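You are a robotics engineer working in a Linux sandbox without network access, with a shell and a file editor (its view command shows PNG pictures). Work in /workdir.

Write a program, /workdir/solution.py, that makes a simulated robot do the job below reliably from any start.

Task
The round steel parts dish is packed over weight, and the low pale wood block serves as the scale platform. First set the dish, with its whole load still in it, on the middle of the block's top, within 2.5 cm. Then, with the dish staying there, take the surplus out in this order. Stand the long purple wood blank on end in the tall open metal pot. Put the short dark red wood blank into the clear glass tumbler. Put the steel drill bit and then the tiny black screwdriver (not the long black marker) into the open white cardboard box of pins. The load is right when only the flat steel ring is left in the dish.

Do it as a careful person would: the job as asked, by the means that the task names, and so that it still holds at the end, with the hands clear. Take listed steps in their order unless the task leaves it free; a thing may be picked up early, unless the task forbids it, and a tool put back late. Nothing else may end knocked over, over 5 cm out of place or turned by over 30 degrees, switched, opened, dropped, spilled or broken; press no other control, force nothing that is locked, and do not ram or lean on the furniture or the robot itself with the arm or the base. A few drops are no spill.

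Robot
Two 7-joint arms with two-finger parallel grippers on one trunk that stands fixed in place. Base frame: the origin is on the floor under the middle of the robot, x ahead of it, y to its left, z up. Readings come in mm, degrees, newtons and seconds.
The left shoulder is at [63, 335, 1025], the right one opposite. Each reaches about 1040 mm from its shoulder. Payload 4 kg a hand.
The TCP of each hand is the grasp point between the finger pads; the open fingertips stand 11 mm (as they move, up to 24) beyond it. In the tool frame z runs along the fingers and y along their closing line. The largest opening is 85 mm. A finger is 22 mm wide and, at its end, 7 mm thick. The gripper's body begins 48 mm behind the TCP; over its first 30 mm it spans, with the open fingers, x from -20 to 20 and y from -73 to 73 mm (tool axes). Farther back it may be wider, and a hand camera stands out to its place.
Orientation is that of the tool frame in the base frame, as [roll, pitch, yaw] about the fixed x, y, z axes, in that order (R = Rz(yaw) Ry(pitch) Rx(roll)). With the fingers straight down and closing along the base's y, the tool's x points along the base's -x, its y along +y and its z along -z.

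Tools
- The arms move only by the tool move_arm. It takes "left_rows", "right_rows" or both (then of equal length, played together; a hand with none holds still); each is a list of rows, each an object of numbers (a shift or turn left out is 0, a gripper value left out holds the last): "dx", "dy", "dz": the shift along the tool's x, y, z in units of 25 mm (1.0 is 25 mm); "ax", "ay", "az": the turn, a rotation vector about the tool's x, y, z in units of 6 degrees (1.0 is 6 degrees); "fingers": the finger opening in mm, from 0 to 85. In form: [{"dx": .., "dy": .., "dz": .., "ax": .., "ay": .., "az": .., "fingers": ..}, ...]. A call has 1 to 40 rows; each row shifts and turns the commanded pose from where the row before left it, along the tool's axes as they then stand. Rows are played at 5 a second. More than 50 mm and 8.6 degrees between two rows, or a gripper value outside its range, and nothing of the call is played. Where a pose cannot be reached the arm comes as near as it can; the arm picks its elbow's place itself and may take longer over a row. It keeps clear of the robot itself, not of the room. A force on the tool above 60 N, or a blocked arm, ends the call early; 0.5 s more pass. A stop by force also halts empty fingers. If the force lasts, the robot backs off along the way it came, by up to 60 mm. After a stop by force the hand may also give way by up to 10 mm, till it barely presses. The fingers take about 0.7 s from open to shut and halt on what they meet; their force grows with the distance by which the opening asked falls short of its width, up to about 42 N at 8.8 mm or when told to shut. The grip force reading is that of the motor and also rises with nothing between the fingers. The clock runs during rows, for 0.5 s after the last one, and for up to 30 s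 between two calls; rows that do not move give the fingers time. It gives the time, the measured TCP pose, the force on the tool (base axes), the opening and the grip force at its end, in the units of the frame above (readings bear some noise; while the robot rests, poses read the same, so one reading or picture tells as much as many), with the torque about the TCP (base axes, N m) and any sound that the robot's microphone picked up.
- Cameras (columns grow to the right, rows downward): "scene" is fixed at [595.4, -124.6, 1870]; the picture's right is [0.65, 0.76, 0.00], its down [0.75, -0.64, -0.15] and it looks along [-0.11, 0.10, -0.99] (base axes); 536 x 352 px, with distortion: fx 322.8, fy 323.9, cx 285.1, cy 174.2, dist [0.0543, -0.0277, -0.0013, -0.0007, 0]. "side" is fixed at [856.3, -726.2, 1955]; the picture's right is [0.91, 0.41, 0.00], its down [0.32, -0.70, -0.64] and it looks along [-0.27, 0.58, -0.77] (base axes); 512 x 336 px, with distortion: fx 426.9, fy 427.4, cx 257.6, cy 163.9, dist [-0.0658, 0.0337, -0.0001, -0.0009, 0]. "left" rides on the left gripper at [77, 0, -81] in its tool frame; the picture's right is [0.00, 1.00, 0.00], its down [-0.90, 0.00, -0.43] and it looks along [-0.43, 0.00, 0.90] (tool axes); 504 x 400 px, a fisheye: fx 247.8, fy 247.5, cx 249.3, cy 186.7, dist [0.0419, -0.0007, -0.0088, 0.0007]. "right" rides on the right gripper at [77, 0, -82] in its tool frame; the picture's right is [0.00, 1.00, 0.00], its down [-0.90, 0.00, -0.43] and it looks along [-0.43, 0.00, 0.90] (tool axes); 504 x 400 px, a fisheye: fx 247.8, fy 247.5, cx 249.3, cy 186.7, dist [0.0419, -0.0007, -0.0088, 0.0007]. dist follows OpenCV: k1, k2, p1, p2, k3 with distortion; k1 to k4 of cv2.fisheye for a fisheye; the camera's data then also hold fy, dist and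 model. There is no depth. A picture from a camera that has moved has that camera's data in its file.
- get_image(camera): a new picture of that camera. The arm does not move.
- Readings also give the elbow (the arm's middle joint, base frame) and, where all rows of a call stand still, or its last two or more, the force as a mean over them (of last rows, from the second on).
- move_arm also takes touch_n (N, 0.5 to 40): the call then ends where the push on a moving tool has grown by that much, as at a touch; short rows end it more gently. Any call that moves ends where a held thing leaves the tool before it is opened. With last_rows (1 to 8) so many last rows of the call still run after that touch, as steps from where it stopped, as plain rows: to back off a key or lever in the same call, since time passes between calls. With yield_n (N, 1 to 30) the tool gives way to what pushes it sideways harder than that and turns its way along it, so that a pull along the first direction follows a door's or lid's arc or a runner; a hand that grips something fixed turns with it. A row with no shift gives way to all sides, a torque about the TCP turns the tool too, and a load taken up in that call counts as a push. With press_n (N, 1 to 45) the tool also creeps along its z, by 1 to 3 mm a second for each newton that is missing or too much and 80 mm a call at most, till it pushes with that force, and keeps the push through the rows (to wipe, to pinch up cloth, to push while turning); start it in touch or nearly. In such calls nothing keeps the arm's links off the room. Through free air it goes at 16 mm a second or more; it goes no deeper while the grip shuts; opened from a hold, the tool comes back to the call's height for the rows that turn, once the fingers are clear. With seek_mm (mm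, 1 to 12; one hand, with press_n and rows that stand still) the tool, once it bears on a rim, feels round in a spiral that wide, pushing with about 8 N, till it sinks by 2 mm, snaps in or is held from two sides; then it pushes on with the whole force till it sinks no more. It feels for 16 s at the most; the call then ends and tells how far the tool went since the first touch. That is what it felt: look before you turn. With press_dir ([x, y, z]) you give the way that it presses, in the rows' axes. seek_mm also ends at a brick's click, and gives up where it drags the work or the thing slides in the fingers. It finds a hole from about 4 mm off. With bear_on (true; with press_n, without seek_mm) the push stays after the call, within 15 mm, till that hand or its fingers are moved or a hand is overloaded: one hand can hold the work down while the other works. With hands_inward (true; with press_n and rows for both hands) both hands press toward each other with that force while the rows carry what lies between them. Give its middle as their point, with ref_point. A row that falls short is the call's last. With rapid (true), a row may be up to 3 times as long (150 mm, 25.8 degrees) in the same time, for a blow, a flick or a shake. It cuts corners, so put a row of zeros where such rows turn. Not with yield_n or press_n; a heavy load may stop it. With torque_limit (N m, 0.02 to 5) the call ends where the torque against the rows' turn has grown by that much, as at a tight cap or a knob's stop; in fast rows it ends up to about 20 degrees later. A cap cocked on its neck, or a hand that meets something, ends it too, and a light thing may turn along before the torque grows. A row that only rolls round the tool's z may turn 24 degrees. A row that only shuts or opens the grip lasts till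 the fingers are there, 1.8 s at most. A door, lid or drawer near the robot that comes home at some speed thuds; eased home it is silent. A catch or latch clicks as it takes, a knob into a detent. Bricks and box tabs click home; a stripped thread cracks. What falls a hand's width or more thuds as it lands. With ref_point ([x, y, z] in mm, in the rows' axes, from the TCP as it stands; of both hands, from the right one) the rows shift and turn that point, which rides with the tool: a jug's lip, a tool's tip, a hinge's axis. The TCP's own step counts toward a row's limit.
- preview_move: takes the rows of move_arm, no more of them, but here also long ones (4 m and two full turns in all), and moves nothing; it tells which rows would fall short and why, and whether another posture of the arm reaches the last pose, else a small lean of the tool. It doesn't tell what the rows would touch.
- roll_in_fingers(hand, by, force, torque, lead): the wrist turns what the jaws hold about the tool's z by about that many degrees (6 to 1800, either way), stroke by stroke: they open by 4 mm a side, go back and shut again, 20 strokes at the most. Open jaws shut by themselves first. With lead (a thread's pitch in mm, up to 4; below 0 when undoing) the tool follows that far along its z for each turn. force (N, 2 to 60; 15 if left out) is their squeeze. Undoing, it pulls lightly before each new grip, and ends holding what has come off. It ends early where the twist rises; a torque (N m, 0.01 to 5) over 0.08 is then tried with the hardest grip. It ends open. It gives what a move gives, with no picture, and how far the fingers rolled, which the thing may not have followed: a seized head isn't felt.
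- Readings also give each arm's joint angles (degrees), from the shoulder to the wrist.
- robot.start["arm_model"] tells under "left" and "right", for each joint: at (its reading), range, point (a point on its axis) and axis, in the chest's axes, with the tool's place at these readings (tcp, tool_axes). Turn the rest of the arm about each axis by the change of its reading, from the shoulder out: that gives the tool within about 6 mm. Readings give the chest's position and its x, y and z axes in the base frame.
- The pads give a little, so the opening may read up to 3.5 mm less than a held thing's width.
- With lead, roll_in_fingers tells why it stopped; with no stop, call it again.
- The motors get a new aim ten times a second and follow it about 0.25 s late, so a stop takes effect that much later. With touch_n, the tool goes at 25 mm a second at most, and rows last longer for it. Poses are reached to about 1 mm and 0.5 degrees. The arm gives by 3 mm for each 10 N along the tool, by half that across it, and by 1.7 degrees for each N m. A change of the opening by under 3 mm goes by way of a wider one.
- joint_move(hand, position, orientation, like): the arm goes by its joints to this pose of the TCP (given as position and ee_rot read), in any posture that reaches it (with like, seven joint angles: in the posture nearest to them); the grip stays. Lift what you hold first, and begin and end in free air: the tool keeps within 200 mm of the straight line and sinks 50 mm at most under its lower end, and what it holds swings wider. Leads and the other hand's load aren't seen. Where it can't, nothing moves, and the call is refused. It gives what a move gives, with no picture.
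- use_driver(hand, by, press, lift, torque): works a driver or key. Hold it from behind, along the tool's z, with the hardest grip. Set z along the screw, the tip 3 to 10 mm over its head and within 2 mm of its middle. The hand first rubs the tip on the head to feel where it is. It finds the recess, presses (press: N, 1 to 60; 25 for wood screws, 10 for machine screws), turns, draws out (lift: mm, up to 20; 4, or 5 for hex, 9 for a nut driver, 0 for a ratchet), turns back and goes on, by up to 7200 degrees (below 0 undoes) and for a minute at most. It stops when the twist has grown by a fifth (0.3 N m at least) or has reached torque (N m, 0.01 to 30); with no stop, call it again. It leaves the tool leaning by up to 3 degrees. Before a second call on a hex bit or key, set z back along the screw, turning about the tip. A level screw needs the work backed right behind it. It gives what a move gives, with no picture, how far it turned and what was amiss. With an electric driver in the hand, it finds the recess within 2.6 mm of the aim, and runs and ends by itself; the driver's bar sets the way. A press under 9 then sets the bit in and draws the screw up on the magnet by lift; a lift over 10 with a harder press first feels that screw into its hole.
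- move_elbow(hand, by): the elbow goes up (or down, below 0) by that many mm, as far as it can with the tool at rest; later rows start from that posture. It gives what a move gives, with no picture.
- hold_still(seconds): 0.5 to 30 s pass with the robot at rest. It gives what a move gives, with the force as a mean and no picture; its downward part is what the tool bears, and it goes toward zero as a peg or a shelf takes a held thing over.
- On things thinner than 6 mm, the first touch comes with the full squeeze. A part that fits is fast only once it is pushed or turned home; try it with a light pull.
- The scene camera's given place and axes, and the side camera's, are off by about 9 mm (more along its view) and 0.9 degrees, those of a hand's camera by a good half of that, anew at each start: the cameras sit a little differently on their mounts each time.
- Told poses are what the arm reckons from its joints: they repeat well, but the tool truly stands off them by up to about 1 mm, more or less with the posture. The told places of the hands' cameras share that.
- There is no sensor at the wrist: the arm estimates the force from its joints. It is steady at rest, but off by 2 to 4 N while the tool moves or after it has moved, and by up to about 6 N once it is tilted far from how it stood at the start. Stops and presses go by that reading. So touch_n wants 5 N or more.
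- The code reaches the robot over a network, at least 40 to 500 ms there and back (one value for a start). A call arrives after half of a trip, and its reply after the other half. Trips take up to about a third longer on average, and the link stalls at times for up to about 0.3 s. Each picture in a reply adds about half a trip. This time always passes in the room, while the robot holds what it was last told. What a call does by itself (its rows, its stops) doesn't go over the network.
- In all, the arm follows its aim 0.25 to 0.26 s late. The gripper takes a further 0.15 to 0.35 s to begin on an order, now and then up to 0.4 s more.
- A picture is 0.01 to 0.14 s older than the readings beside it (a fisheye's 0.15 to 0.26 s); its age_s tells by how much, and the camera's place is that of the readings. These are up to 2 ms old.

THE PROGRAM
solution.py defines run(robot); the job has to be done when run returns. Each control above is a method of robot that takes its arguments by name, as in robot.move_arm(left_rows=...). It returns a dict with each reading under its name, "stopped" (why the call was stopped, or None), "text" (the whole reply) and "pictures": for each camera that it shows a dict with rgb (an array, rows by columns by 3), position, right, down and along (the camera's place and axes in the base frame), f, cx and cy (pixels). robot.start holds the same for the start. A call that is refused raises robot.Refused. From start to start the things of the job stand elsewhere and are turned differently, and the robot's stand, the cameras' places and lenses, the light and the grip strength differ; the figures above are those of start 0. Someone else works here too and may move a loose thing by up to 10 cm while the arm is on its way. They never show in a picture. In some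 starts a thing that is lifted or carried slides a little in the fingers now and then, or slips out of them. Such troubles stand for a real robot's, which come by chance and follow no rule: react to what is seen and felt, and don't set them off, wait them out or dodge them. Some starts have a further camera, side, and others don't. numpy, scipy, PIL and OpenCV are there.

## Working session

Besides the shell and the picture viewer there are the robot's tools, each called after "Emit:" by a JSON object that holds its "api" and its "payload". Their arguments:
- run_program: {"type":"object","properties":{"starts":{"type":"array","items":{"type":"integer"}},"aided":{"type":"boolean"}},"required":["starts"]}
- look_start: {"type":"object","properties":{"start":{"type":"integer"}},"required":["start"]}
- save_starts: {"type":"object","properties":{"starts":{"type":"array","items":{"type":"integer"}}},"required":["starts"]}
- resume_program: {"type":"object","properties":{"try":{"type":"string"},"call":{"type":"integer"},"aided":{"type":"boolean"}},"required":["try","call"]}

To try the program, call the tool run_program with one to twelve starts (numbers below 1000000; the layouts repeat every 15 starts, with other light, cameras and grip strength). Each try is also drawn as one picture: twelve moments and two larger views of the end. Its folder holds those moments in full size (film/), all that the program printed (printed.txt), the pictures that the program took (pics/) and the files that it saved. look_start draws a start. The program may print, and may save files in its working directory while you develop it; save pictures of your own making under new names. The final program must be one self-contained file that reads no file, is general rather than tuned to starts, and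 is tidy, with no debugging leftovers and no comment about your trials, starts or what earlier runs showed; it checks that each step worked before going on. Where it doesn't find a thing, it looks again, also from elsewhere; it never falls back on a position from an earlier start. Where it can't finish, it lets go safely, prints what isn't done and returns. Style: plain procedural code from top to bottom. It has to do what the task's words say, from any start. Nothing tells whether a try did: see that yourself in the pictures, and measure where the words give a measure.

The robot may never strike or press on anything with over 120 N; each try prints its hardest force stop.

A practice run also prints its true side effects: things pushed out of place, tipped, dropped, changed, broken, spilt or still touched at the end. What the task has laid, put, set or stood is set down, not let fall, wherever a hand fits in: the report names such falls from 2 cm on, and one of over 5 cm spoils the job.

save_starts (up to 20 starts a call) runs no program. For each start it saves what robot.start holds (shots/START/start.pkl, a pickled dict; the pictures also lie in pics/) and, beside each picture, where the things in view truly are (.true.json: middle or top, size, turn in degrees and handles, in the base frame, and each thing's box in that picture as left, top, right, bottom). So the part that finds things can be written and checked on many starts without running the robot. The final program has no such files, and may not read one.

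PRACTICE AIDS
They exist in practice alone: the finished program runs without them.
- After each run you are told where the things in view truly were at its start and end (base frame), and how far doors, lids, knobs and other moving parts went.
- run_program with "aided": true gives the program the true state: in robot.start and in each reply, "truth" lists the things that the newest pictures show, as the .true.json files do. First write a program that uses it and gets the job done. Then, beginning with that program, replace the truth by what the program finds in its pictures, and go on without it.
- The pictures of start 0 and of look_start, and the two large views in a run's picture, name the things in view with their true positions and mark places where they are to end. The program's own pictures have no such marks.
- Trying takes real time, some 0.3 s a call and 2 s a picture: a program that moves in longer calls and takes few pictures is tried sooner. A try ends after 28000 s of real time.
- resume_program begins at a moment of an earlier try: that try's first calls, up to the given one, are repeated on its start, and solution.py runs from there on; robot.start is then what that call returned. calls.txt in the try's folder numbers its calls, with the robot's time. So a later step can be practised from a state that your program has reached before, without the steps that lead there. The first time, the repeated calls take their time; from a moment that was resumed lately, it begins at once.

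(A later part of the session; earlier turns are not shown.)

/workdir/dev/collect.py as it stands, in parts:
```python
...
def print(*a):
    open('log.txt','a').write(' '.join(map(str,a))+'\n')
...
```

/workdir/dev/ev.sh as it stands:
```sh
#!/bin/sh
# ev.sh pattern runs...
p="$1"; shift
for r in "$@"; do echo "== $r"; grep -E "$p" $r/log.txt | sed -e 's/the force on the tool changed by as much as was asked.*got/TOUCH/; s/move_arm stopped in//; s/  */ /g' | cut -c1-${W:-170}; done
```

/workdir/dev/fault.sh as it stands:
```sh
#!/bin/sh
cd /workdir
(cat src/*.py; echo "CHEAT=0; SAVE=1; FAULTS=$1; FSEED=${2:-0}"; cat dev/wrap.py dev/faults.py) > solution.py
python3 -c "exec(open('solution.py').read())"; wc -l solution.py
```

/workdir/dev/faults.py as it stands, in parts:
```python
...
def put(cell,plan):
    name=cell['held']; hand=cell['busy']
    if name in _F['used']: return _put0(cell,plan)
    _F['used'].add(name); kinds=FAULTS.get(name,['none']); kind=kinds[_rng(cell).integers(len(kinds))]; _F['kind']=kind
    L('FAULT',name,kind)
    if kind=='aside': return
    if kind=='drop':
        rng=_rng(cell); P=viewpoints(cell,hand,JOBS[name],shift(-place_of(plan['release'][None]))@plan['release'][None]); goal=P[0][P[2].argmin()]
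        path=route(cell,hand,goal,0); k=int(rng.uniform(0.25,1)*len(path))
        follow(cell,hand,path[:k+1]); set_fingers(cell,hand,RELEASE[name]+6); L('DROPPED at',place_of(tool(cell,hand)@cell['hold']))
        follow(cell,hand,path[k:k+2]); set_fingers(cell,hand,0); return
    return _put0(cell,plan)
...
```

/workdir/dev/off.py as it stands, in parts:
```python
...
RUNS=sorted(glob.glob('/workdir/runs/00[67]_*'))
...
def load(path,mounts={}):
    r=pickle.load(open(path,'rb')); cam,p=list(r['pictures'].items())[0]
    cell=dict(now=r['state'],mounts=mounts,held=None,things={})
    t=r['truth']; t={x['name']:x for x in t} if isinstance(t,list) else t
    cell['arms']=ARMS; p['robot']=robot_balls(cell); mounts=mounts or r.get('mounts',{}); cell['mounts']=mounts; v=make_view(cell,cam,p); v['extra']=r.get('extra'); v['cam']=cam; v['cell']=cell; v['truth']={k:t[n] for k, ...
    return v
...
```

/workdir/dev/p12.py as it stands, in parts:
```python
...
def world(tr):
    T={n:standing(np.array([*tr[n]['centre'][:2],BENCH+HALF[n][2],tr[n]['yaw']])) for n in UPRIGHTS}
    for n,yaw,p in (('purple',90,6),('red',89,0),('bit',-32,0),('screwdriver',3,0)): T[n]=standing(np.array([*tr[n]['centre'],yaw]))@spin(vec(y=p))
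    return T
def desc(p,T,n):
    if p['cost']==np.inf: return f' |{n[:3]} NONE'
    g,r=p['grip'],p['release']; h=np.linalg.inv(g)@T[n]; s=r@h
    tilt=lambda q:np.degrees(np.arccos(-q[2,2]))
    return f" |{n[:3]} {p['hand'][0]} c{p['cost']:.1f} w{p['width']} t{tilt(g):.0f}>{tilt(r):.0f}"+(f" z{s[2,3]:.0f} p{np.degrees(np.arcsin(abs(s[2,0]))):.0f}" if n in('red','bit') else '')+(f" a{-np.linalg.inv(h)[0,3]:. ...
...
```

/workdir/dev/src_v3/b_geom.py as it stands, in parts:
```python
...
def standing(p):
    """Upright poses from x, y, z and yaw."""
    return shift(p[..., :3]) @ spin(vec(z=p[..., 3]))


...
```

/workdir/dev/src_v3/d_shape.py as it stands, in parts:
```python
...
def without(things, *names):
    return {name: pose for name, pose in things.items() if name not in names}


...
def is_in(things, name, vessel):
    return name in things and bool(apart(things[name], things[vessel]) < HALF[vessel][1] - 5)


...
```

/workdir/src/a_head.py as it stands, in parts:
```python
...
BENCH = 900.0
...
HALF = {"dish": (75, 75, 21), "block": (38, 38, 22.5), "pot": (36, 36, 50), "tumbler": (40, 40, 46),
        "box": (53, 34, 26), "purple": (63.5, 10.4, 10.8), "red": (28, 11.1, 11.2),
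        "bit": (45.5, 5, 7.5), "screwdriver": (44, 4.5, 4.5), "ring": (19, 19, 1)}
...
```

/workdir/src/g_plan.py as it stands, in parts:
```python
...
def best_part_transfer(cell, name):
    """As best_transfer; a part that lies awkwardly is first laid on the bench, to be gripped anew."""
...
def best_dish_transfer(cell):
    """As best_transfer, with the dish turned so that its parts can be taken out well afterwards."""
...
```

Emit:
{"api": "run_program", "payload": {"starts": [62,63,64,65,66,67,68,69,70,71,72,73]}}

```text
start 62: the program ran to its end; ended at 297 s after 200 calls; force stops 0; side effects: none; picture: runs/014_start62/film.png
truly, at the start (base frame, mm): steel parts dish middle [612.0, 120.0, 921.0], turned -90.0 degrees; low wood block middle [674.0, -199.0, 922.0], turned 174.0 degrees; purple wood blank middle [612.0, 119.0, 936.0], turned -90.0 degrees; tin pot middle [873.0, -188.0, 950.0], turned 22.0 degrees; red hardwood blank middle [642.0, 127.0, 924.0], turned -91.0 degrees; tumbler middle [517.0, -235.0, 946.0], turned -103.0 degrees; 20 mm Forstner bit middle [606.0, 98.0, 922.0], turned -109.0 degrees; box of panel pins middle [472.0, -101.0, 926.0], turned 4.0 degrees; mini screwdriver middle [612.0, 157.0, 918.0], turned -87.0 degrees; opener plate middle [612.0, 120.0, 915.0], turned -91.0 degrees; wax tin lid middle [582.0, 350.0, 931.0], turned -90.0 degrees; wax tin middle [582.0, 350.0, 916.0], turned -90.0 degrees
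truly, at the end (base frame, mm): steel parts dish middle [674.0, -200.0, 966.0], turned -91.0 degrees; low wood block middle [674.0, -199.0, 922.0], turned 175.0 degrees; purple wood blank middle [873.0, -187.0, 967.0], turned 92.0 degrees; tin pot middle [873.0, -188.0, 950.0], turned 22.0 degrees; red hardwood blank middle [517.0, -236.0, 922.0], turned 1.0 degrees; tumbler middle [517.0, -235.0, 946.0], turned -103.0 degrees; 20 mm Forstner bit middle [472.0, -99.0, 911.0], turned -73.0 degrees; box of panel pins middle [472.0, -101.0, 926.0], turned 4.0 degrees; mini screwdriver middle [471.0, -99.0, 922.0], turned -85.0 degrees; black marker cap middle [532.0, -474.0, 907.0], turned -167.0 degrees; black marker middle [546.0, -532.0, 906.0], turned -167.0 degrees; wax tin lid middle [582.0, 350.0, 931.0], turned -90.0 degrees; cotton rag middle [595.0, 558.0, 901.0], its own corners [[482.0, 647.0, 901.0], [504.0, 451.0, 901.0], [701.0, 472.0, 901.0], [680.0, 668.0, 901.0]], 100% lying open; wax tin middle [582.0, 350.0, 916.0], turned -90.0 degrees; opener plate middle [674.0, -201.0, 960.0], turned -89.0 degrees
Done: only the ring is left in the dish on the block.

start 63: the program ran to its end; ended at 287 s after 200 calls; force stops 0; side effects: none; picture: runs/014_start63/film.png
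truly, at the start (base frame, mm): steel parts dish middle [662.0, 120.0, 921.0], turned -90.0 degrees; low wood block middle [672.0, -270.0, 922.0], turned 139.0 degrees; purple wood blank middle [662.0, 119.0, 936.0], turned -90.0 degrees; tin pot middle [938.0, -80.0, 950.0], turned 67.0 degrees; red hardwood blank middle [692.0, 127.0, 924.0], turned -91.0 degrees; tumbler middle [521.0, -194.0, 946.0], turned 8.0 degrees; 20 mm Forstner bit middle [656.0, 98.0, 922.0], turned -109.0 degrees; box of panel pins middle [732.0, -90.0, 926.0], turned -51.0 degrees; mini screwdriver middle [662.0, 157.0, 918.0], turned -87.0 degrees; opener plate middle [662.0, 120.0, 915.0], turned -91.0 degrees; wax tin lid middle [632.0, 350.0, 931.0], turned -90.0 degrees; wax tin middle [632.0, 350.0, 916.0], turned -90.0 degrees
truly, at the end (base frame, mm): steel parts dish middle [673.0, -270.0, 966.0], turned -85.0 degrees; low wood block middle [672.0, -270.0, 922.0], turned 139.0 degrees; purple wood blank middle [940.0, -78.0, 967.0], turned -173.0 degrees; tin pot middle [938.0, -80.0, 950.0], turned 67.0 degrees; red hardwood blank middle [521.0, -196.0, 922.0], turned 30.0 degrees; tumbler middle [521.0, -194.0, 946.0], turned 8.0 degrees; 20 mm Forstner bit middle [737.0, -88.0, 911.0], turned -150.0 degrees; box of panel pins middle [732.0, -90.0, 926.0], turned -51.0 degrees; mini screwdriver middle [756.0, -74.0, 908.0], turned -141.0 degrees; black marker cap middle [582.0, -474.0, 907.0], turned -167.0 degrees; black marker middle [596.0, -533.0, 906.0], turned -167.0 degrees; wax tin lid middle [632.0, 350.0, 931.0], turned -90.0 degrees; cotton rag middle [645.0, 558.0, 901.0], its own corners [[532.0, 647.0, 901.0], [554.0, 451.0, 901.0], [751.0, 472.0, 901.0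], [730.0, 668.0, 901.0]], 100% lying open; wax tin middle [632.0, 350.0, 916.0], turned -90.0 degrees; opener plate middle [671.0, -270.0, 960.0], turned -86.0 degrees
truly, parts that move: right finish cupboard door turns from 0 (shut) to 108 (open) degrees: 0 at the start, 0 to 0 on the way, 0 at the end; top tool unit drawer slides from 0 (shut) to 475 (open) mm: 0 at the start, 0 to 0 on the way, 0 at the end
Done: only the ring is left in the dish on the block.

start 64: the program ran to its end; ended at 336 s after 202 calls; force stops 0; side effects: none; picture: runs/014_start64/film.png
truly, at the start (base frame, mm): steel parts dish middle [662.0, 170.0, 921.0], turned -90.0 degrees; low wood block middle [616.0, -8.0, 922.0], turned 158.0 degrees; purple wood blank middle [662.0, 169.0, 936.0], turned -90.0 degrees; tin pot middle [943.0, 31.0, 950.0], turned -146.0 degrees; red hardwood blank middle [692.0, 177.0, 924.0], turned -91.0 degrees; tumbler middle [543.0, -249.0, 946.0], turned -124.0 degrees; 20 mm Forstner bit middle [656.0, 148.0, 922.0], turned -109.0 degrees; box of panel pins middle [509.0, 202.0, 926.0], turned 77.0 degrees; mini screwdriver middle [662.0, 207.0, 918.0], turned -87.0 degrees
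truly, at the end (base frame, mm): steel parts dish middle [613.0, -8.0, 966.0], turned -86.0 degrees; low wood block middle [616.0, -8.0, 922.0], turned 158.0 degrees; purple wood blank middle [941.0, 32.0, 967.0], turned 134.0 degrees; tin pot middle [943.0, 31.0, 950.0], turned -147.0 degrees; red hardwood blank middle [549.0, -248.0, 940.0], turned 0.0 degrees; tumbler middle [543.0, -249.0, 946.0], turned -124.0 degrees; 20 mm Forstner bit middle [511.0, 200.0, 911.0], turned -6.0 degrees; box of panel pins middle [509.0, 202.0, 926.0], turned 77.0 degrees; mini screwdriver middle [482.0, 207.0, 908.0], turned -13.0 degrees; black marker middle [596.0, -482.0, 906.0], turned -167.0 degrees; black marker cap middle [582.0, -424.0, 907.0], turned -167.0 degrees; wax tin lid middle [632.0, 400.0, 931.0], turned -90.0 degrees; wax tin middle [632.0, 400.0, 916.0], turned -90.0 degrees; cotton rag middle [645.0, 608.0, 901.0], its own corners [[532.0, 697.0, 901.0], [554.0, 501.0, 901.0], [751.0, 522.0, 901.0], [729.0, 718.0, 901.0]], 100% lying open
truly, parts that move: top tool unit drawer slides from 0 (shut) to 475 (open) mm: 0 at the start, 0 to 0 on the way, 0 at the end
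Done: only the ring is left in the dish on the block.

start 65: the program ran to its end; ended at 280 s after 200 calls; force stops 0; side effects: none; picture: runs/014_start65/film.png
truly, at the start (base frame, mm): steel parts dish middle [612.0, 120.0, 921.0], turned -90.0 degrees; low wood block middle [491.0, -180.0, 922.0], turned 89.0 degrees; purple wood blank middle [612.0, 119.0, 936.0], turned -90.0 degrees; tin pot middle [896.0, 82.0, 950.0], turned -166.0 degrees; red hardwood blank middle [642.0, 127.0, 924.0], turned -91.0 degrees; tumbler middle [677.0, -228.0, 946.0], turned 2.0 degrees; 20 mm Forstner bit middle [606.0, 98.0, 922.0], turned -109.0 degrees; box of panel pins middle [549.0, -59.0, 926.0], turned 67.0 degrees; mini screwdriver middle [612.0, 157.0, 918.0], turned -87.0 degrees; opener plate middle [612.0, 120.0, 915.0], turned -91.0 degrees; wax tin lid middle [582.0, 350.0, 931.0], turned -90.0 degrees; wax tin middle [582.0, 350.0, 916.0], turned -90.0 degrees
truly, at the end (base frame, mm): steel parts dish middle [492.0, -180.0, 966.0], turned -95.0 degrees; low wood block middle [491.0, -180.0, 922.0], turned 89.0 degrees; purple wood blank middle [899.0, 82.0, 967.0], turned 10.0 degrees; tin pot middle [896.0, 82.0, 950.0], turned -166.0 degrees; red hardwood blank middle [676.0, -228.0, 922.0], turned 0.0 degrees; tumbler middle [677.0, -228.0, 946.0], turned 2.0 degrees; 20 mm Forstner bit middle [548.0, -57.0, 911.0], turned -9.0 degrees; box of panel pins middle [549.0, -59.0, 926.0], turned 67.0 degrees; mini screwdriver middle [547.0, -63.0, 922.0], turned -23.0 degrees; black marker cap middle [532.0, -474.0, 907.0], turned -167.0 degrees; black marker middle [546.0, -532.0, 906.0], turned -167.0 degrees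; wax tin lid middle [582.0, 350.0, 931.0], turned -90.0 degrees; cotton rag middle [595.0, 558.0, 901.0], its own corners [[482.0, 647.0, 901.0], [504.0, 451.0, 901.0], [701.0, 472.0, 901.0], [680.0, 668.0, 901.0]], 100% lying open; wax tin middle [582.0, 350.0, 916.0], turned -90.0 degrees; opener plate middle [491.0, -181.0, 960.0], turned -96.0 degrees
truly, parts that move: top tool unit drawer slides from 0 (shut) to 475 (open) mm: 0 at the start, 0 to 0 on the way, 0 at the end
Done: only the ring is left in the dish on the block.

start 66: the program ran to its end; ended at 320 s after 200 calls; force stops 0; side effects: none; picture: runs/014_start66/film.png
truly, at the start (base frame, mm): steel parts dish middle [662.0, 170.0, 921.0], turned -90.0 degrees; low wood block middle [551.0, -130.0, 922.0], turned 126.0 degrees; purple wood blank middle [662.0, 169.0, 936.0], turned -90.0 degrees; tin pot middle [845.0, -130.0, 950.0], turned 117.0 degrees; red hardwood blank middle [692.0, 177.0, 924.0], turned -91.0 degrees; tumbler middle [518.0, -318.0, 946.0], turned -161.0 degrees; 20 mm Forstner bit middle [656.0, 148.0, 922.0], turned -109.0 degrees; box of panel pins middle [629.0, 33.0, 926.0], turned 10.0 degrees; mini screwdriver middle [662.0, 207.0, 918.0], turned -87.0 degrees
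truly, at the end (base frame, mm): steel parts dish middle [550.0, -128.0, 966.0], turned -87.0 degrees; low wood block middle [551.0, -130.0, 922.0], turned 126.0 degrees; purple wood blank middle [848.0, -131.0, 967.0], turned 18.0 degrees; tin pot middle [845.0, -130.0, 950.0], turned 117.0 degrees; red hardwood blank middle [526.0, -317.0, 941.0], turned 0.0 degrees; tumbler middle [518.0, -318.0, 946.0], turned -161.0 degrees; 20 mm Forstner bit middle [632.0, 35.0, 911.0], turned -67.0 degrees; box of panel pins middle [629.0, 33.0, 926.0], turned 10.0 degrees; mini screwdriver middle [624.0, 61.0, 908.0], turned -79.0 degrees; black marker middle [596.0, -482.0, 906.0], turned -167.0 degrees; black marker cap middle [582.0, -424.0, 907.0], turned -167.0 degrees; wax tin lid middle [632.0, 400.0, 931.0], turned -90.0 degrees; wax tin middle [632.0, 400.0, 916.0], turned -90.0 degrees; cotton rag middle [645.0, 608.0, 901.0], its own corners [[532.0, 697.0, 901.0], [554.0, 501.0, 901.0], [751.0, 522.0, 901.0], [729.0, 718.0, 901.0]], 100% lying open
truly, parts that move: top tool unit drawer slides from 0 (shut) to 475 (open) mm: 0 at the start, 0 to 0 on the way, 0 at the end
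Done: only the ring is left in the dish on the block.

start 67: the program ran to its end; ended at 322 s after 202 calls; force stops 0; side effects: none; picture: runs/014_start67/film.png
truly, at the start (base frame, mm): steel parts dish middle [662.0, 170.0, 921.0], turned -90.0 degrees; low wood block middle [526.0, -83.0, 922.0], turned 114.0 degrees; purple wood blank middle [662.0, 169.0, 936.0], turned -90.0 degrees; tin pot middle [914.0, -12.0, 950.0], turned 90.0 degrees; red hardwood blank middle [692.0, 177.0, 924.0], turned -91.0 degrees; tumbler middle [699.0, -202.0, 946.0], turned 159.0 degrees; 20 mm Forstner bit middle [656.0, 148.0, 922.0], turned -109.0 degrees; box of panel pins middle [633.0, -8.0, 926.0], turned 92.0 degrees; mini screwdriver middle [662.0, 207.0, 918.0], turned -87.0 degrees
truly, at the end (base frame, mm): steel parts dish middle [524.0, -83.0, 966.0], turned -86.0 degrees; low wood block middle [526.0, -83.0, 922.0], turned 114.0 degrees; purple wood blank middle [915.0, -10.0, 967.0], turned -165.0 degrees; tin pot middle [914.0, -12.0, 950.0], turned 90.0 degrees; red hardwood blank middle [702.0, -203.0, 937.0], turned 1.0 degrees; tumbler middle [699.0, -202.0, 946.0], turned 159.0 degrees; 20 mm Forstner bit middle [624.0, -14.0, 911.0], turned -171.0 degrees; box of panel pins middle [633.0, -8.0, 926.0], turned 92.0 degrees; mini screwdriver middle [660.0, 0.0, 908.0], turned -172.0 degrees; black marker middle [596.0, -483.0, 906.0], turned -167.0 degrees; black marker cap middle [582.0, -424.0, 907.0], turned -167.0 degrees; wax tin lid middle [632.0, 400.0, 931.0], turned -90.0 degrees; wax tin middle [632.0, 400.0, 916.0], turned -90.0 degrees; cotton rag middle [645.0, 608.0, 901.0], its own corners [[532.0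, 697.0, 901.0], [554.0, 501.0, 901.0], [751.0, 522.0, 901.0], [730.0, 718.0, 901.0]], 100% lying open
truly, parts that move: right finish cupboard door turns from 0 (shut) to 108 (open) degrees: 0 at the start, 0 to 0 on the way, 0 at the end; top tool unit drawer slides from 0 (shut) to 475 (open) mm: 0 at the start, 0 to 0 on the way, 0 at the end
Done: only the ring is left in the dish on the block.

start 68: the program ran to its end; ended at 317 s after 217 calls; force stops 0; side effects: none; picture: runs/014_start68/film.png
truly, at the start (base frame, mm): steel parts dish middle [662.0, 170.0, 921.0], turned -90.0 degrees; low wood block middle [566.0, -111.0, 922.0], turned -107.0 degrees; purple wood blank middle [662.0, 169.0, 936.0], turned -90.0 degrees; tin pot middle [908.0, 221.0, 950.0], turned -105.0 degrees; red hardwood blank middle [692.0, 177.0, 924.0], turned -91.0 degrees; tumbler middle [699.0, -124.0, 946.0], turned 21.0 degrees; 20 mm Forstner bit middle [656.0, 148.0, 922.0], turned -109.0 degrees; box of panel pins middle [570.0, 25.0, 926.0], turned 167.0 degrees; mini screwdriver middle [662.0, 207.0, 918.0], turned -87.0 degrees; opener plate middle [662.0, 170.0, 915.0], turned -91.0 degrees
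truly, at the end (base frame, mm): steel parts dish middle [565.0, -111.0, 966.0], turned -88.0 degrees; low wood block middle [566.0, -111.0, 922.0], turned -107.0 degrees; purple wood blank middle [911.0, 223.0, 967.0], turned -146.0 degrees; tin pot middle [908.0, 221.0, 950.0], turned -105.0 degrees; red hardwood blank middle [703.0, -125.0, 937.0], turned -27.0 degrees; tumbler middle [699.0, -124.0, 946.0], turned 22.0 degrees; 20 mm Forstner bit middle [576.0, 21.0, 911.0], turned -89.0 degrees; box of panel pins middle [570.0, 25.0, 926.0], turned 167.0 degrees; mini screwdriver middle [573.0, 16.0, 918.0], turned -109.0 degrees; black marker middle [596.0, -483.0, 906.0], turned -167.0 degrees; black marker cap middle [582.0, -424.0, 907.0], turned -167.0 degrees; wax tin lid middle [632.0, 400.0, 931.0], turned -90.0 degrees; wax tin middle [632.0, 400.0, 916.0], turned -90.0 degrees; cotton rag middle [645.0, 608.0, 901.0], its own corners [[532.0, 697.0, 901.0], [554.0, 501.0, 901.0], [751.0, 522.0, 901.0], [730.0, 718.0, 901.0]], 100% lying open
truly, parts that move: right finish cupboard door turns from 0 (shut) to 108 (open) degrees: 0 at the start, 0 to 0 on the way, 0 at the end; top tool unit drawer slides from 0 (shut) to 475 (open) mm: 0 at the start, 0 to 0 on the way, 0 at the end
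Done: only the ring is left in the dish on the block.

start 69: the program ran to its end; ended at 306 s after 200 calls; force stops 0; side effects: none; picture: runs/014_start69/film.png
truly, at the start (base frame, mm): steel parts dish middle [662.0, 170.0, 921.0], turned -90.0 degrees; low wood block middle [692.0, -94.0, 922.0], turned 69.0 degrees; purple wood blank middle [662.0, 169.0, 936.0], turned -90.0 degrees; tin pot middle [821.0, 21.0, 950.0], turned -17.0 degrees; red hardwood blank middle [692.0, 177.0, 924.0], turned -91.0 degrees; tumbler middle [692.0, -444.0, 946.0], turned -17.0 degrees; 20 mm Forstner bit middle [656.0, 148.0, 922.0], turned -109.0 degrees; box of panel pins middle [539.0, 13.0, 926.0], turned 131.0 degrees; mini screwdriver middle [662.0, 207.0, 918.0], turned -87.0 degrees
truly, at the end (base frame, mm): steel parts dish middle [694.0, -94.0, 966.0], turned -87.0 degrees; low wood block middle [692.0, -94.0, 922.0], turned 68.0 degrees; purple wood blank middle [820.0, 22.0, 967.0], turned 126.0 degrees; tin pot middle [821.0, 21.0, 950.0], turned -17.0 degrees; red hardwood blank middle [701.0, -445.0, 941.0], turned 1.0 degrees; tumbler middle [692.0, -444.0, 946.0], turned -17.0 degrees; 20 mm Forstner bit middle [538.0, 13.0, 911.0], turned -115.0 degrees; box of panel pins middle [539.0, 13.0, 926.0], turned 131.0 degrees; mini screwdriver middle [556.0, 30.0, 908.0], turned 34.0 degrees; black marker middle [596.0, -483.0, 906.0], turned -167.0 degrees; black marker cap middle [582.0, -424.0, 907.0], turned -167.0 degrees; wax tin lid middle [632.0, 400.0, 931.0], turned -90.0 degrees; wax tin middle [632.0, 400.0, 916.0], turned -90.0 degrees; cotton rag middle [645.0, 608.0, 901.0], its own corners [[532.0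, 697.0, 901.0], [554.0, 501.0, 901.0], [751.0, 522.0, 901.0], [730.0, 718.0, 901.0]], 100% lying open
truly, parts that move: right finish cupboard door turns from 0 (shut) to 108 (open) degrees: 0 at the start, 0 to 0 on the way, 0 at the end; top tool unit drawer slides from 0 (shut) to 475 (open) mm: 0 at the start, 0 to 0 on the way, 0 at the end
Done: only the ring is left in the dish on the block.

start 70: the program ran to its end; ended at 280 s after 200 calls; force stops 0; side effects: none; picture: runs/014_start70/film.png
truly, at the start (base frame, mm): steel parts dish middle [662.0, 170.0, 921.0], turned -90.0 degrees; low wood block middle [681.0, -183.0, 922.0], turned -96.0 degrees; purple wood blank middle [662.0, 169.0, 936.0], turned -90.0 degrees; tin pot middle [778.0, -89.0, 950.0], turned 93.0 degrees; red hardwood blank middle [692.0, 177.0, 924.0], turned -91.0 degrees; tumbler middle [702.0, -363.0, 946.0], turned 147.0 degrees; 20 mm Forstner bit middle [656.0, 148.0, 922.0], turned -109.0 degrees; box of panel pins middle [547.0, 7.0, 926.0], turned 155.0 degrees; mini screwdriver middle [662.0, 207.0, 918.0], turned -87.0 degrees; cotton rag middle [645.0, 608.0, 901.0], its own corners [[532.0, 697.0, 901.0], [554.0, 501.0, 901.0], [751.0, 522.0, 901.0], [730.0, 718.0, 901.0]], 100% lying open
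truly, at the end (base frame, mm): steel parts dish middle [680.0, -185.0, 966.0], turned -86.0 degrees; low wood block middle [681.0, -183.0, 922.0], turned -97.0 degrees; purple wood blank middle [778.0, -89.0, 967.0], turned 58.0 degrees; tin pot middle [778.0, -89.0, 950.0], turned 93.0 degrees; red hardwood blank middle [711.0, -362.0, 941.0], turned 0.0 degrees; tumbler middle [702.0, -363.0, 946.0], turned 147.0 degrees; 20 mm Forstner bit middle [545.0, 1.0, 911.0], turned -110.0 degrees; box of panel pins middle [547.0, 7.0, 926.0], turned 155.0 degrees; mini screwdriver middle [563.0, 27.0, 908.0], turned -120.0 degrees; black marker middle [596.0, -483.0, 906.0], turned -167.0 degrees; black marker cap middle [582.0, -424.0, 907.0], turned -167.0 degrees; wax tin lid middle [632.0, 400.0, 931.0], turned -90.0 degrees; wax tin middle [632.0, 400.0, 916.0], turned -90.0 degrees; cotton rag middle [645.0, 608.0, 901.0], its own corners [[532.0, 697.0, 901.0], [554.0, 501.0, 901.0], [751.0, 522.0, 901.0], [730.0, 718.0, 901.0]], 100% lying open
Done: only the ring is left in the dish on the block.

start 71: the program ran to its end; ended at 287 s after 200 calls; force stops 0; side effects: none; picture: runs/014_start71/film.png
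truly, at the start (base frame, mm): steel parts dish middle [612.0, 170.0, 921.0], turned -90.0 degrees; low wood block middle [567.0, -301.0, 922.0], turned -51.0 degrees; purple wood blank middle [612.0, 169.0, 936.0], turned -90.0 degrees; tin pot middle [884.0, 30.0, 950.0], turned -35.0 degrees; red hardwood blank middle [642.0, 177.0, 924.0], turned -91.0 degrees; tumbler middle [687.0, -83.0, 946.0], turned 64.0 degrees; 20 mm Forstner bit middle [606.0, 148.0, 922.0], turned -109.0 degrees; box of panel pins middle [529.0, -149.0, 926.0], turned -130.0 degrees; mini screwdriver middle [612.0, 207.0, 918.0], turned -87.0 degrees; opener plate middle [612.0, 170.0, 915.0], turned -91.0 degrees; black marker cap middle [532.0, -424.0, 907.0], turned -167.0 degrees; wax tin lid middle [582.0, 400.0, 931.0], turned -90.0 degrees
truly, at the end (base frame, mm): steel parts dish middle [568.0, -301.0, 966.0], turned -90.0 degrees; low wood block middle [567.0, -301.0, 922.0], turned -51.0 degrees; purple wood blank middle [886.0, 31.0, 967.0], turned 12.0 degrees; tin pot middle [884.0, 30.0, 950.0], turned -35.0 degrees; red hardwood blank middle [693.0, -79.0, 941.0], turned 32.0 degrees; tumbler middle [687.0, -83.0, 946.0], turned 64.0 degrees; 20 mm Forstner bit middle [534.0, -145.0, 911.0], turned -25.0 degrees; box of panel pins middle [529.0, -149.0, 926.0], turned -130.0 degrees; mini screwdriver middle [531.0, -150.0, 922.0], turned -39.0 degrees; black marker middle [546.0, -482.0, 906.0], turned -167.0 degrees; black marker cap middle [532.0, -424.0, 907.0], turned -167.0 degrees; wax tin lid middle [582.0, 400.0, 931.0], turned -90.0 degrees; wax tin middle [582.0, 400.0, 916.0], turned -90.0 degrees; opener plate middle [567.0, -301.0, 960.0], turned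 -91.0 degrees; cotton rag middle [595.0, 608.0, 901.0], its own corners [[482.0, 697.0, 901.0], [504.0, 501.0, 901.0], [701.0, 522.0, 901.0], [680.0, 718.0, 901.0]], 100% lying open
truly, parts that move: right finish cupboard door turns from 0 (shut) to 108 (open) degrees: 0 at the start, 0 to 0 on the way, 0 at the end; top tool unit drawer slides from 0 (shut) to 475 (open) mm: 0 at the start, 0 to 0 on the way, 0 at the end
Done: only the ring is left in the dish on the block.

start 72: the program ran to its end; ended at 330 s after 212 calls; force stops 0; side effects: none; picture: runs/014_start72/film.png
truly, at the start (base frame, mm): steel parts dish middle [612.0, 120.0, 921.0], turned -90.0 degrees; low wood block middle [468.0, -333.0, 922.0], turned -36.0 degrees; purple wood blank middle [612.0, 119.0, 936.0], turned -90.0 degrees; tin pot middle [684.0, -171.0, 950.0], turned 34.0 degrees; red hardwood blank middle [642.0, 127.0, 924.0], turned -91.0 degrees; tumbler middle [556.0, -202.0, 946.0], turned -18.0 degrees; 20 mm Forstner bit middle [606.0, 98.0, 922.0], turned -109.0 degrees; box of panel pins middle [524.0, -80.0, 926.0], turned 153.0 degrees; mini screwdriver middle [612.0, 157.0, 918.0], turned -87.0 degrees; opener plate middle [612.0, 120.0, 915.0], turned -91.0 degrees; wax tin lid middle [582.0, 350.0, 931.0], turned -90.0 degrees; wax tin middle [582.0, 350.0, 916.0], turned -90.0 degrees
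truly, at the end (base frame, mm): steel parts dish middle [467.0, -332.0, 966.0], turned -87.0 degrees; low wood block middle [468.0, -333.0, 922.0], turned -36.0 degrees; purple wood blank middle [683.0, -169.0, 967.0], turned 116.0 degrees; tin pot middle [684.0, -171.0, 950.0], turned 34.0 degrees; red hardwood blank middle [557.0, -202.0, 922.0], turned -61.0 degrees; tumbler middle [556.0, -202.0, 946.0], turned -18.0 degrees; 20 mm Forstner bit middle [530.0, -79.0, 911.0], turned 46.0 degrees; box of panel pins middle [524.0, -80.0, 926.0], turned 153.0 degrees; mini screwdriver middle [518.0, -89.0, 908.0], turned 61.0 degrees; opener plate middle [467.0, -332.0, 960.0], turned -84.0 degrees; black marker cap middle [532.0, -474.0, 907.0], turned -167.0 degrees; black marker middle [546.0, -532.0, 906.0], turned -167.0 degrees; wax tin lid middle [582.0, 350.0, 931.0], turned -90.0 degrees; cotton rag middle [595.0, 558.0, 901.0], its own corners [[482.0, 647.0, 901.0], [504.0, 451.0, 901.0], [701.0, 472.0, 901.0], [679.0, 668.0, 901.0]], 100% lying open; wax tin middle [582.0, 350.0, 916.0], turned -90.0 degrees
truly, parts that move: top tool unit drawer slides from 0 (shut) to 475 (open) mm: 0 at the start, 0 to 0 on the way, 0 at the end
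Done: only the ring is left in the dish on the block.

start 73: the program ran to its end; ended at 374 s after 200 calls; force stops 0; side effects: none; picture: runs/014_start73/film.png
truly, at the start (base frame, mm): steel parts dish middle [712.0, 170.0, 921.0], turned -90.0 degrees; low wood block middle [608.0, -133.0, 922.0], turned -80.0 degrees; purple wood blank middle [712.0, 169.0, 936.0], turned -90.0 degrees; tin pot middle [864.0, 90.0, 950.0], turned 24.0 degrees; red hardwood blank middle [742.0, 177.0, 924.0], turned -91.0 degrees; tumbler middle [754.0, -420.0, 946.0], turned 151.0 degrees; 20 mm Forstner bit middle [706.0, 148.0, 922.0], turned -109.0 degrees; box of panel pins middle [771.0, -80.0, 926.0], turned 149.0 degrees; mini screwdriver middle [712.0, 207.0, 918.0], turned -87.0 degrees
truly, at the end (base frame, mm): steel parts dish middle [609.0, -135.0, 966.0], turned -90.0 degrees; low wood block middle [608.0, -133.0, 922.0], turned -80.0 degrees; purple wood blank middle [864.0, 89.0, 967.0], turned -99.0 degrees; tin pot middle [864.0, 90.0, 950.0], turned 24.0 degrees; red hardwood blank middle [762.0, -421.0, 941.0], turned 0.0 degrees; tumbler middle [754.0, -420.0, 946.0], turned 151.0 degrees; 20 mm Forstner bit middle [776.0, -85.0, 911.0], turned -107.0 degrees; box of panel pins middle [771.0, -80.0, 926.0], turned 149.0 degrees; mini screwdriver middle [783.0, -54.0, 908.0], turned 55.0 degrees; black marker cap middle [632.0, -424.0, 907.0], turned -167.0 degrees; black marker middle [646.0, -482.0, 906.0], turned -167.0 degrees; wax tin lid middle [682.0, 400.0, 931.0], turned -90.0 degrees; wax tin middle [682.0, 400.0, 916.0], turned -90.0 degrees; cotton rag middle [695.0, 608.0, 901.0], its own corners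 [[582.0, 697.0, 901.0], [604.0, 501.0, 901.0], [801.0, 522.0, 901.0], [779.0, 718.0, 901.0]], 100% lying open
truly, parts that move: top tool unit drawer slides from 0 (shut) to 475 (open) mm: 0 at the start, 0 to 0 on the way, 0 at the end
Done: only the ring is left in the dish on the block.
```

```bash
cd /workdir && dev/ev.sh '!!|\?\?|NONE|STOP.*left the|FAILED|False|swing|Trace|Error|SOUND' runs/014_start* | cut -c1-200; grep -h 'lower left' runs/014_start*/log.txt | awk '{print $5}' | sort -n | uniq -c | tail -12 | tr '\n' ';'
```

```text
== runs/014_start62
== runs/014_start63
== runs/014_start64
== runs/014_start65
== runs/014_start66
== runs/014_start67
== runs/014_start68
 163.1 c104 pick red NONE
== runs/014_start69
== runs/014_start70
== runs/014_start71
== runs/014_start72
 162.1 c100 pick red NONE
== runs/014_start73
      1 4.0;      1 4.4;      1 4.8;      1 6.5;      1 6.6;      1 7.6;      1 8.0;      1 8.3;      2 8.7;      1 9.2;      1 9.6;      1 9.7;
```

View /workdir/runs/014_start73/film.png

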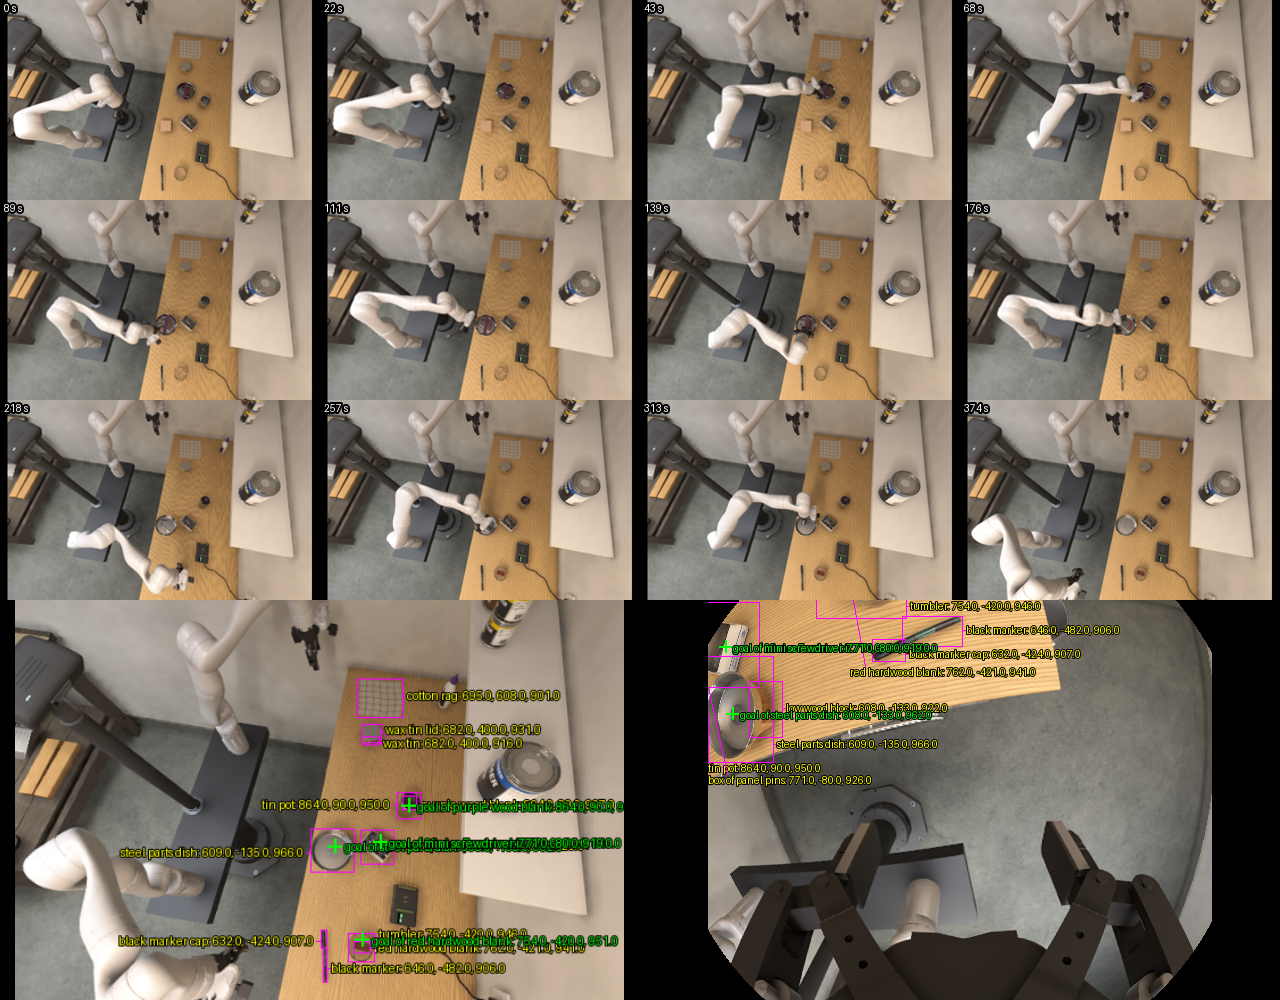

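```bash
cd /workdir && for s in 68 72; do grep -B9 -A12 'pick red NONE' runs/014_start$s/log.txt | grep -v -E 'bit at|screwdriver at' | cut -c1-170; echo; done; for f in runs/014_start*/log.txt; do awk -v f=$f '/ pick /{n=$4} /lower left/{ if ($5>3.5) print f, n, $0}' $f; done | cut -c1-140
```

```text
 139.6 c90 has_arrived purple True true None tilt None goal None
 139.6 c90 do_step purple True =========
 148.7 c98 find_outline v23 dish at [ 565. -111.  966.] yaw 0 pitch 0 fit 0.44
 148.7 c98 find_blank v23 red at [ 595. -102.  970.] yaw 90 pitch 0 fit 0.83
 163.1 c104 refit v24 dish at [ 562. -108.  966.] yaw 0 pitch 0 fit 0.28 by [-2.7  2.9  0. ] [0. 0. 0.]
 163.1 c104 pick red NONE
 172.6 c112 find_outline v26 dish at [ 566. -110.  966.] yaw 0 pitch 0 fit 0.39
 172.6 c112 find_blank v26 red at [ 596. -101.  970.] yaw 90 pitch 0 fit 0.74
 183.9 c116 refit v27 dish at [ 566. -111.  966.] yaw 0 pitch 0 fit 0.40 by [ 0.7 -1.1  0. ] [0. 0. 0.]
 183.9 c116 refit v27 red at [ 597. -103.  970.] yaw 90 pitch 0 fit 0.56 by [ 1.1 -1.6 -0. ] [ 0.  -0.  -0.2]
 187.5 c119 lower left 0.3 force [ 0.6 -0.7  0.8] w 36.3
 189.1 c120 set_fingers 0 -> 22.5
 191.1 c122 pick red right cost 8.2 w36 tilt 30>30 yaw None
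 196.8 c126 refit v30 red at [ 677. -178. 1128.] yaw 150 pitch -58 fit 0.44 by [ 1.4 -0.6 -1.4] [ 0.  -1.8  0. ]

 141.5 c88 has_arrived purple True true None tilt None goal None
 141.5 c88 do_step purple True =========
 150.6 c96 find_outline v23 dish at [ 467. -332.  966.] yaw 0 pitch 0 fit 0.41
 150.6 c96 find_blank v23 red at [ 497. -323.  972.] yaw 91 pitch -4 fit 0.80
 162.1 c100 refit v24 dish at [ 467. -330.  966.] yaw 0 pitch 0 fit 0.26 by [-0.5  1.2  0. ] [0. 0. 0.]
 162.1 c100 pick red NONE
 172.4 c108 find_outline v26 dish at [ 467. -332.  966.] yaw 0 pitch 0 fit 0.38
 172.4 c108 find_blank v26 red at [ 497. -322.  970.] yaw 90 pitch 0 fit 0.76
 184.6 c112 refit v27 dish at [ 468. -332.  966.] yaw 0 pitch 0 fit 0.41 by [ 1.3 -0.6  0. ] [0. 0. 0.]
 184.6 c112 refit v27 red at [ 498. -324.  970.] yaw 91 pitch 0 fit 0.51 by [ 1.3 -1.6 -0. ] [-0.   0.   1.5]
 188.6 c115 lower left 0.4 force [ 0.3 -1.4  1.2] w 36.5
 190.3 c116 set_fingers 0 -> 22.4
 192.4 c118 pick red right cost 6.2 w36 tilt 30>15 yaw None
 197.6 c122 refit v30 red at [ 523. -283. 1051.] yaw 120 pitch -47 fit 0.51 by [ 2.4 -1.3 -1.8] [ 0.   1.9 -0. ]

runs/014_start62/log.txt dish   72.7 c48 lower left 4.0 force [-0.4 -3.  -1.2] w 4.4
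runs/014_start62/log.txt screwdriver  271.1 c184 lower left 8.3 force [ 0.3 -2.6 -0.7] w 9.2
runs/014_start64/log.txt screwdriver  308.4 c186 lower left 6.6 force [0.7 1.  0.6] w 9.3
runs/014_start65/log.txt dish   68.6 c48 lower left 4.4 force [ 1.8 -1.  -6.1] w 3.1
runs/014_start65/log.txt screwdriver  257.6 c184 lower left 7.6 force [ 0.  -1.  -1.9] w 9.2
runs/014_start66/log.txt screwdriver  295.4 c184 lower left 6.5 force [-1.7  0.   2.4] w 9.2
runs/014_start67/log.txt screwdriver  296.9 c186 lower left 8.0 force [2.6 0.2 1.4] w 9.2
runs/014_start68/log.txt screwdriver  294.1 c201 lower left 8.7 force [ 0.9 -1.3  0.9] w 9.2
runs/014_start69/log.txt dish   81.0 c48 lower left 4.8 force [-0.5 -0.4 -0.3] w 2.9
runs/014_start69/log.txt screwdriver  282.4 c184 lower left 9.2 force [-0.1 -1.2  0.8] w 9.1
runs/014_start70/log.txt screwdriver  258.4 c184 lower left 9.6 force [1.  1.3 1.5] w 9.3
runs/014_start71/log.txt screwdriver  265.7 c184 lower left 9.7 force [0.7 1.9 0. ] w 9.1
runs/014_start72/log.txt screwdriver  306.1 c196 lower left 8.7 force [-1.  -1.4  2.3] w 9.3
```

```bash
cd /workdir && cat > dev/r4.py <<'EOF'
exec(open('/workdir/dev/p12.py').read().split("if __name__")[0])
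L=[]
for k in range(15):
    r=[r for r in RUNS if int(r[-2:])%15==k][0]; L.append((pickle.load(open(f'shots/{k}/start.pkl','rb')),load(f'{r}/scene.pkl')['truth']))
N=('block','pot','tumbler','box')
P={n:np.array([tr[n]['centre'][:2] for st,tr in L],float) for n in N+('dish',)}
mind={(a,b):np.linalg.norm(P[a]-P[b],axis=1).min() for a in P for b in P if a<b}
if sys.argv[1]=='0': print({k:int(v) for k,v in mind.items()}); print({n:(P[n].min(0),P[n].max(0)) for n in P})
rng=np.random.default_rng(int(sys.argv[1])); t0=time.time(); bad=0; tot=0
while time.time()-t0<520:
    k=rng.integers(15); st,tr=L[k]; T=world(tr)
    while True:
        Q={n:P[n][rng.integers(15)]+rng.normal(0,30,2) for n in N}; Q['dish']=P['dish'][k]
        if all(np.linalg.norm(Q[a]-Q[b])>=min(d-3,140) for (a,b),d in mind.items()) and min(q[0] for q in Q.values())>Q['dish'][0]-160 and Q['pot'][0]<960: break
    for n in N: T[n]=standing(np.array([*Q[n],BENCH+HALF[n][2],rng.uniform(0,360)]))
    cell=dict(now=st,arms=st['arm_model'],things=T,held=None,busy='right'); cell['failed grips']=[]; cell['free spot']=T['dish'][:2,3]
    p=best_dish_transfer(cell); s=str({n:Q[n].round().astype(int).tolist() for n in Q})+desc(p,T,'dish'); worst=p['cost']>45; tot+=1
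    if p['cost']<np.inf:
        carry=p['release']@np.linalg.inv(p['grip']); T={n:carry@X if is_in(T,n,'dish') else X for n,X in T.items()}
        for n in ('purple','red','bit','screwdriver'):
            cell['things']=T; p=best_part_transfer(cell,n); s+=desc(p,T,n)+' LAY'*bool(p.get('layover')); worst|=p['cost']>16 or p.get('layover')
            T=without(T,n)
    if worst: print(s,flush=True); bad+=1
print('flagged',bad,'of',tot)
EOF
python3 dev/r4.py 0 > /tmp/a.txt 2>&1 & python3 dev/r4.py 1 > /tmp/b.txt 2>&1; wait; cat /tmp/a.txt /tmp/b.txt | cut -c1-420
```

```text
<string>:9: RuntimeWarning: invalid value encountered in arccos
{('block', 'pot'): 135, ('block', 'tumbler'): 133, ('block', 'box'): 130, ('block', 'dish'): 183, ('pot', 'tumbler'): 131, ('box', 'pot'): 137, ('box', 'tumbler'): 126, ('box', 'dish'): 140, ('dish', 'pot'): 171, ('dish', 'tumbler'): 263}
{'block': (array([ 468., -333.]), array([692.,  -8.])), 'pot': (array([ 666., -188.]), array([943., 223.])), 'tumbler': (array([ 480., -444.]), array([754., -83.])), 'box': (array([ 463., -149.]), array([771., 202.])), 'dish': (array([612., 120.]), array([712., 170.]))}
flagged 0 of 61
{'block': [777, -206], 'pot': [868, 198], 'tumbler': [514, -195], 'box': [727, -82], 'dish': [662, 170]} |dis r c46.3 w22 t20>20 |pur r c12.2 w38 t24>60 |red r c8.9 w30 t40>5 z953 p45 a22 g5.5 |bit r c10.8 w24 t28>21 z926 p12 |scr r c11.2 w17 t28>21
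flagged 1 of 66
```

```bash
cd /workdir && python3 - <<'EOF'
s=open('dev/faults.py').read()
s=s.replace("if kind=='drop':","if kind in('drop','early'):").replace("k=int(rng.uniform(0.25,1)*len(path))","k=int(rng.uniform(*((0.25,1) if kind=='drop' else (0.05,0.6)))*len(path))")
open('dev/faults.py','w').write(s)
EOF
dev/fault.sh "{'dish':['early'],'bit':['early','drop']}" 3
```

```text
1339 solution.py
```

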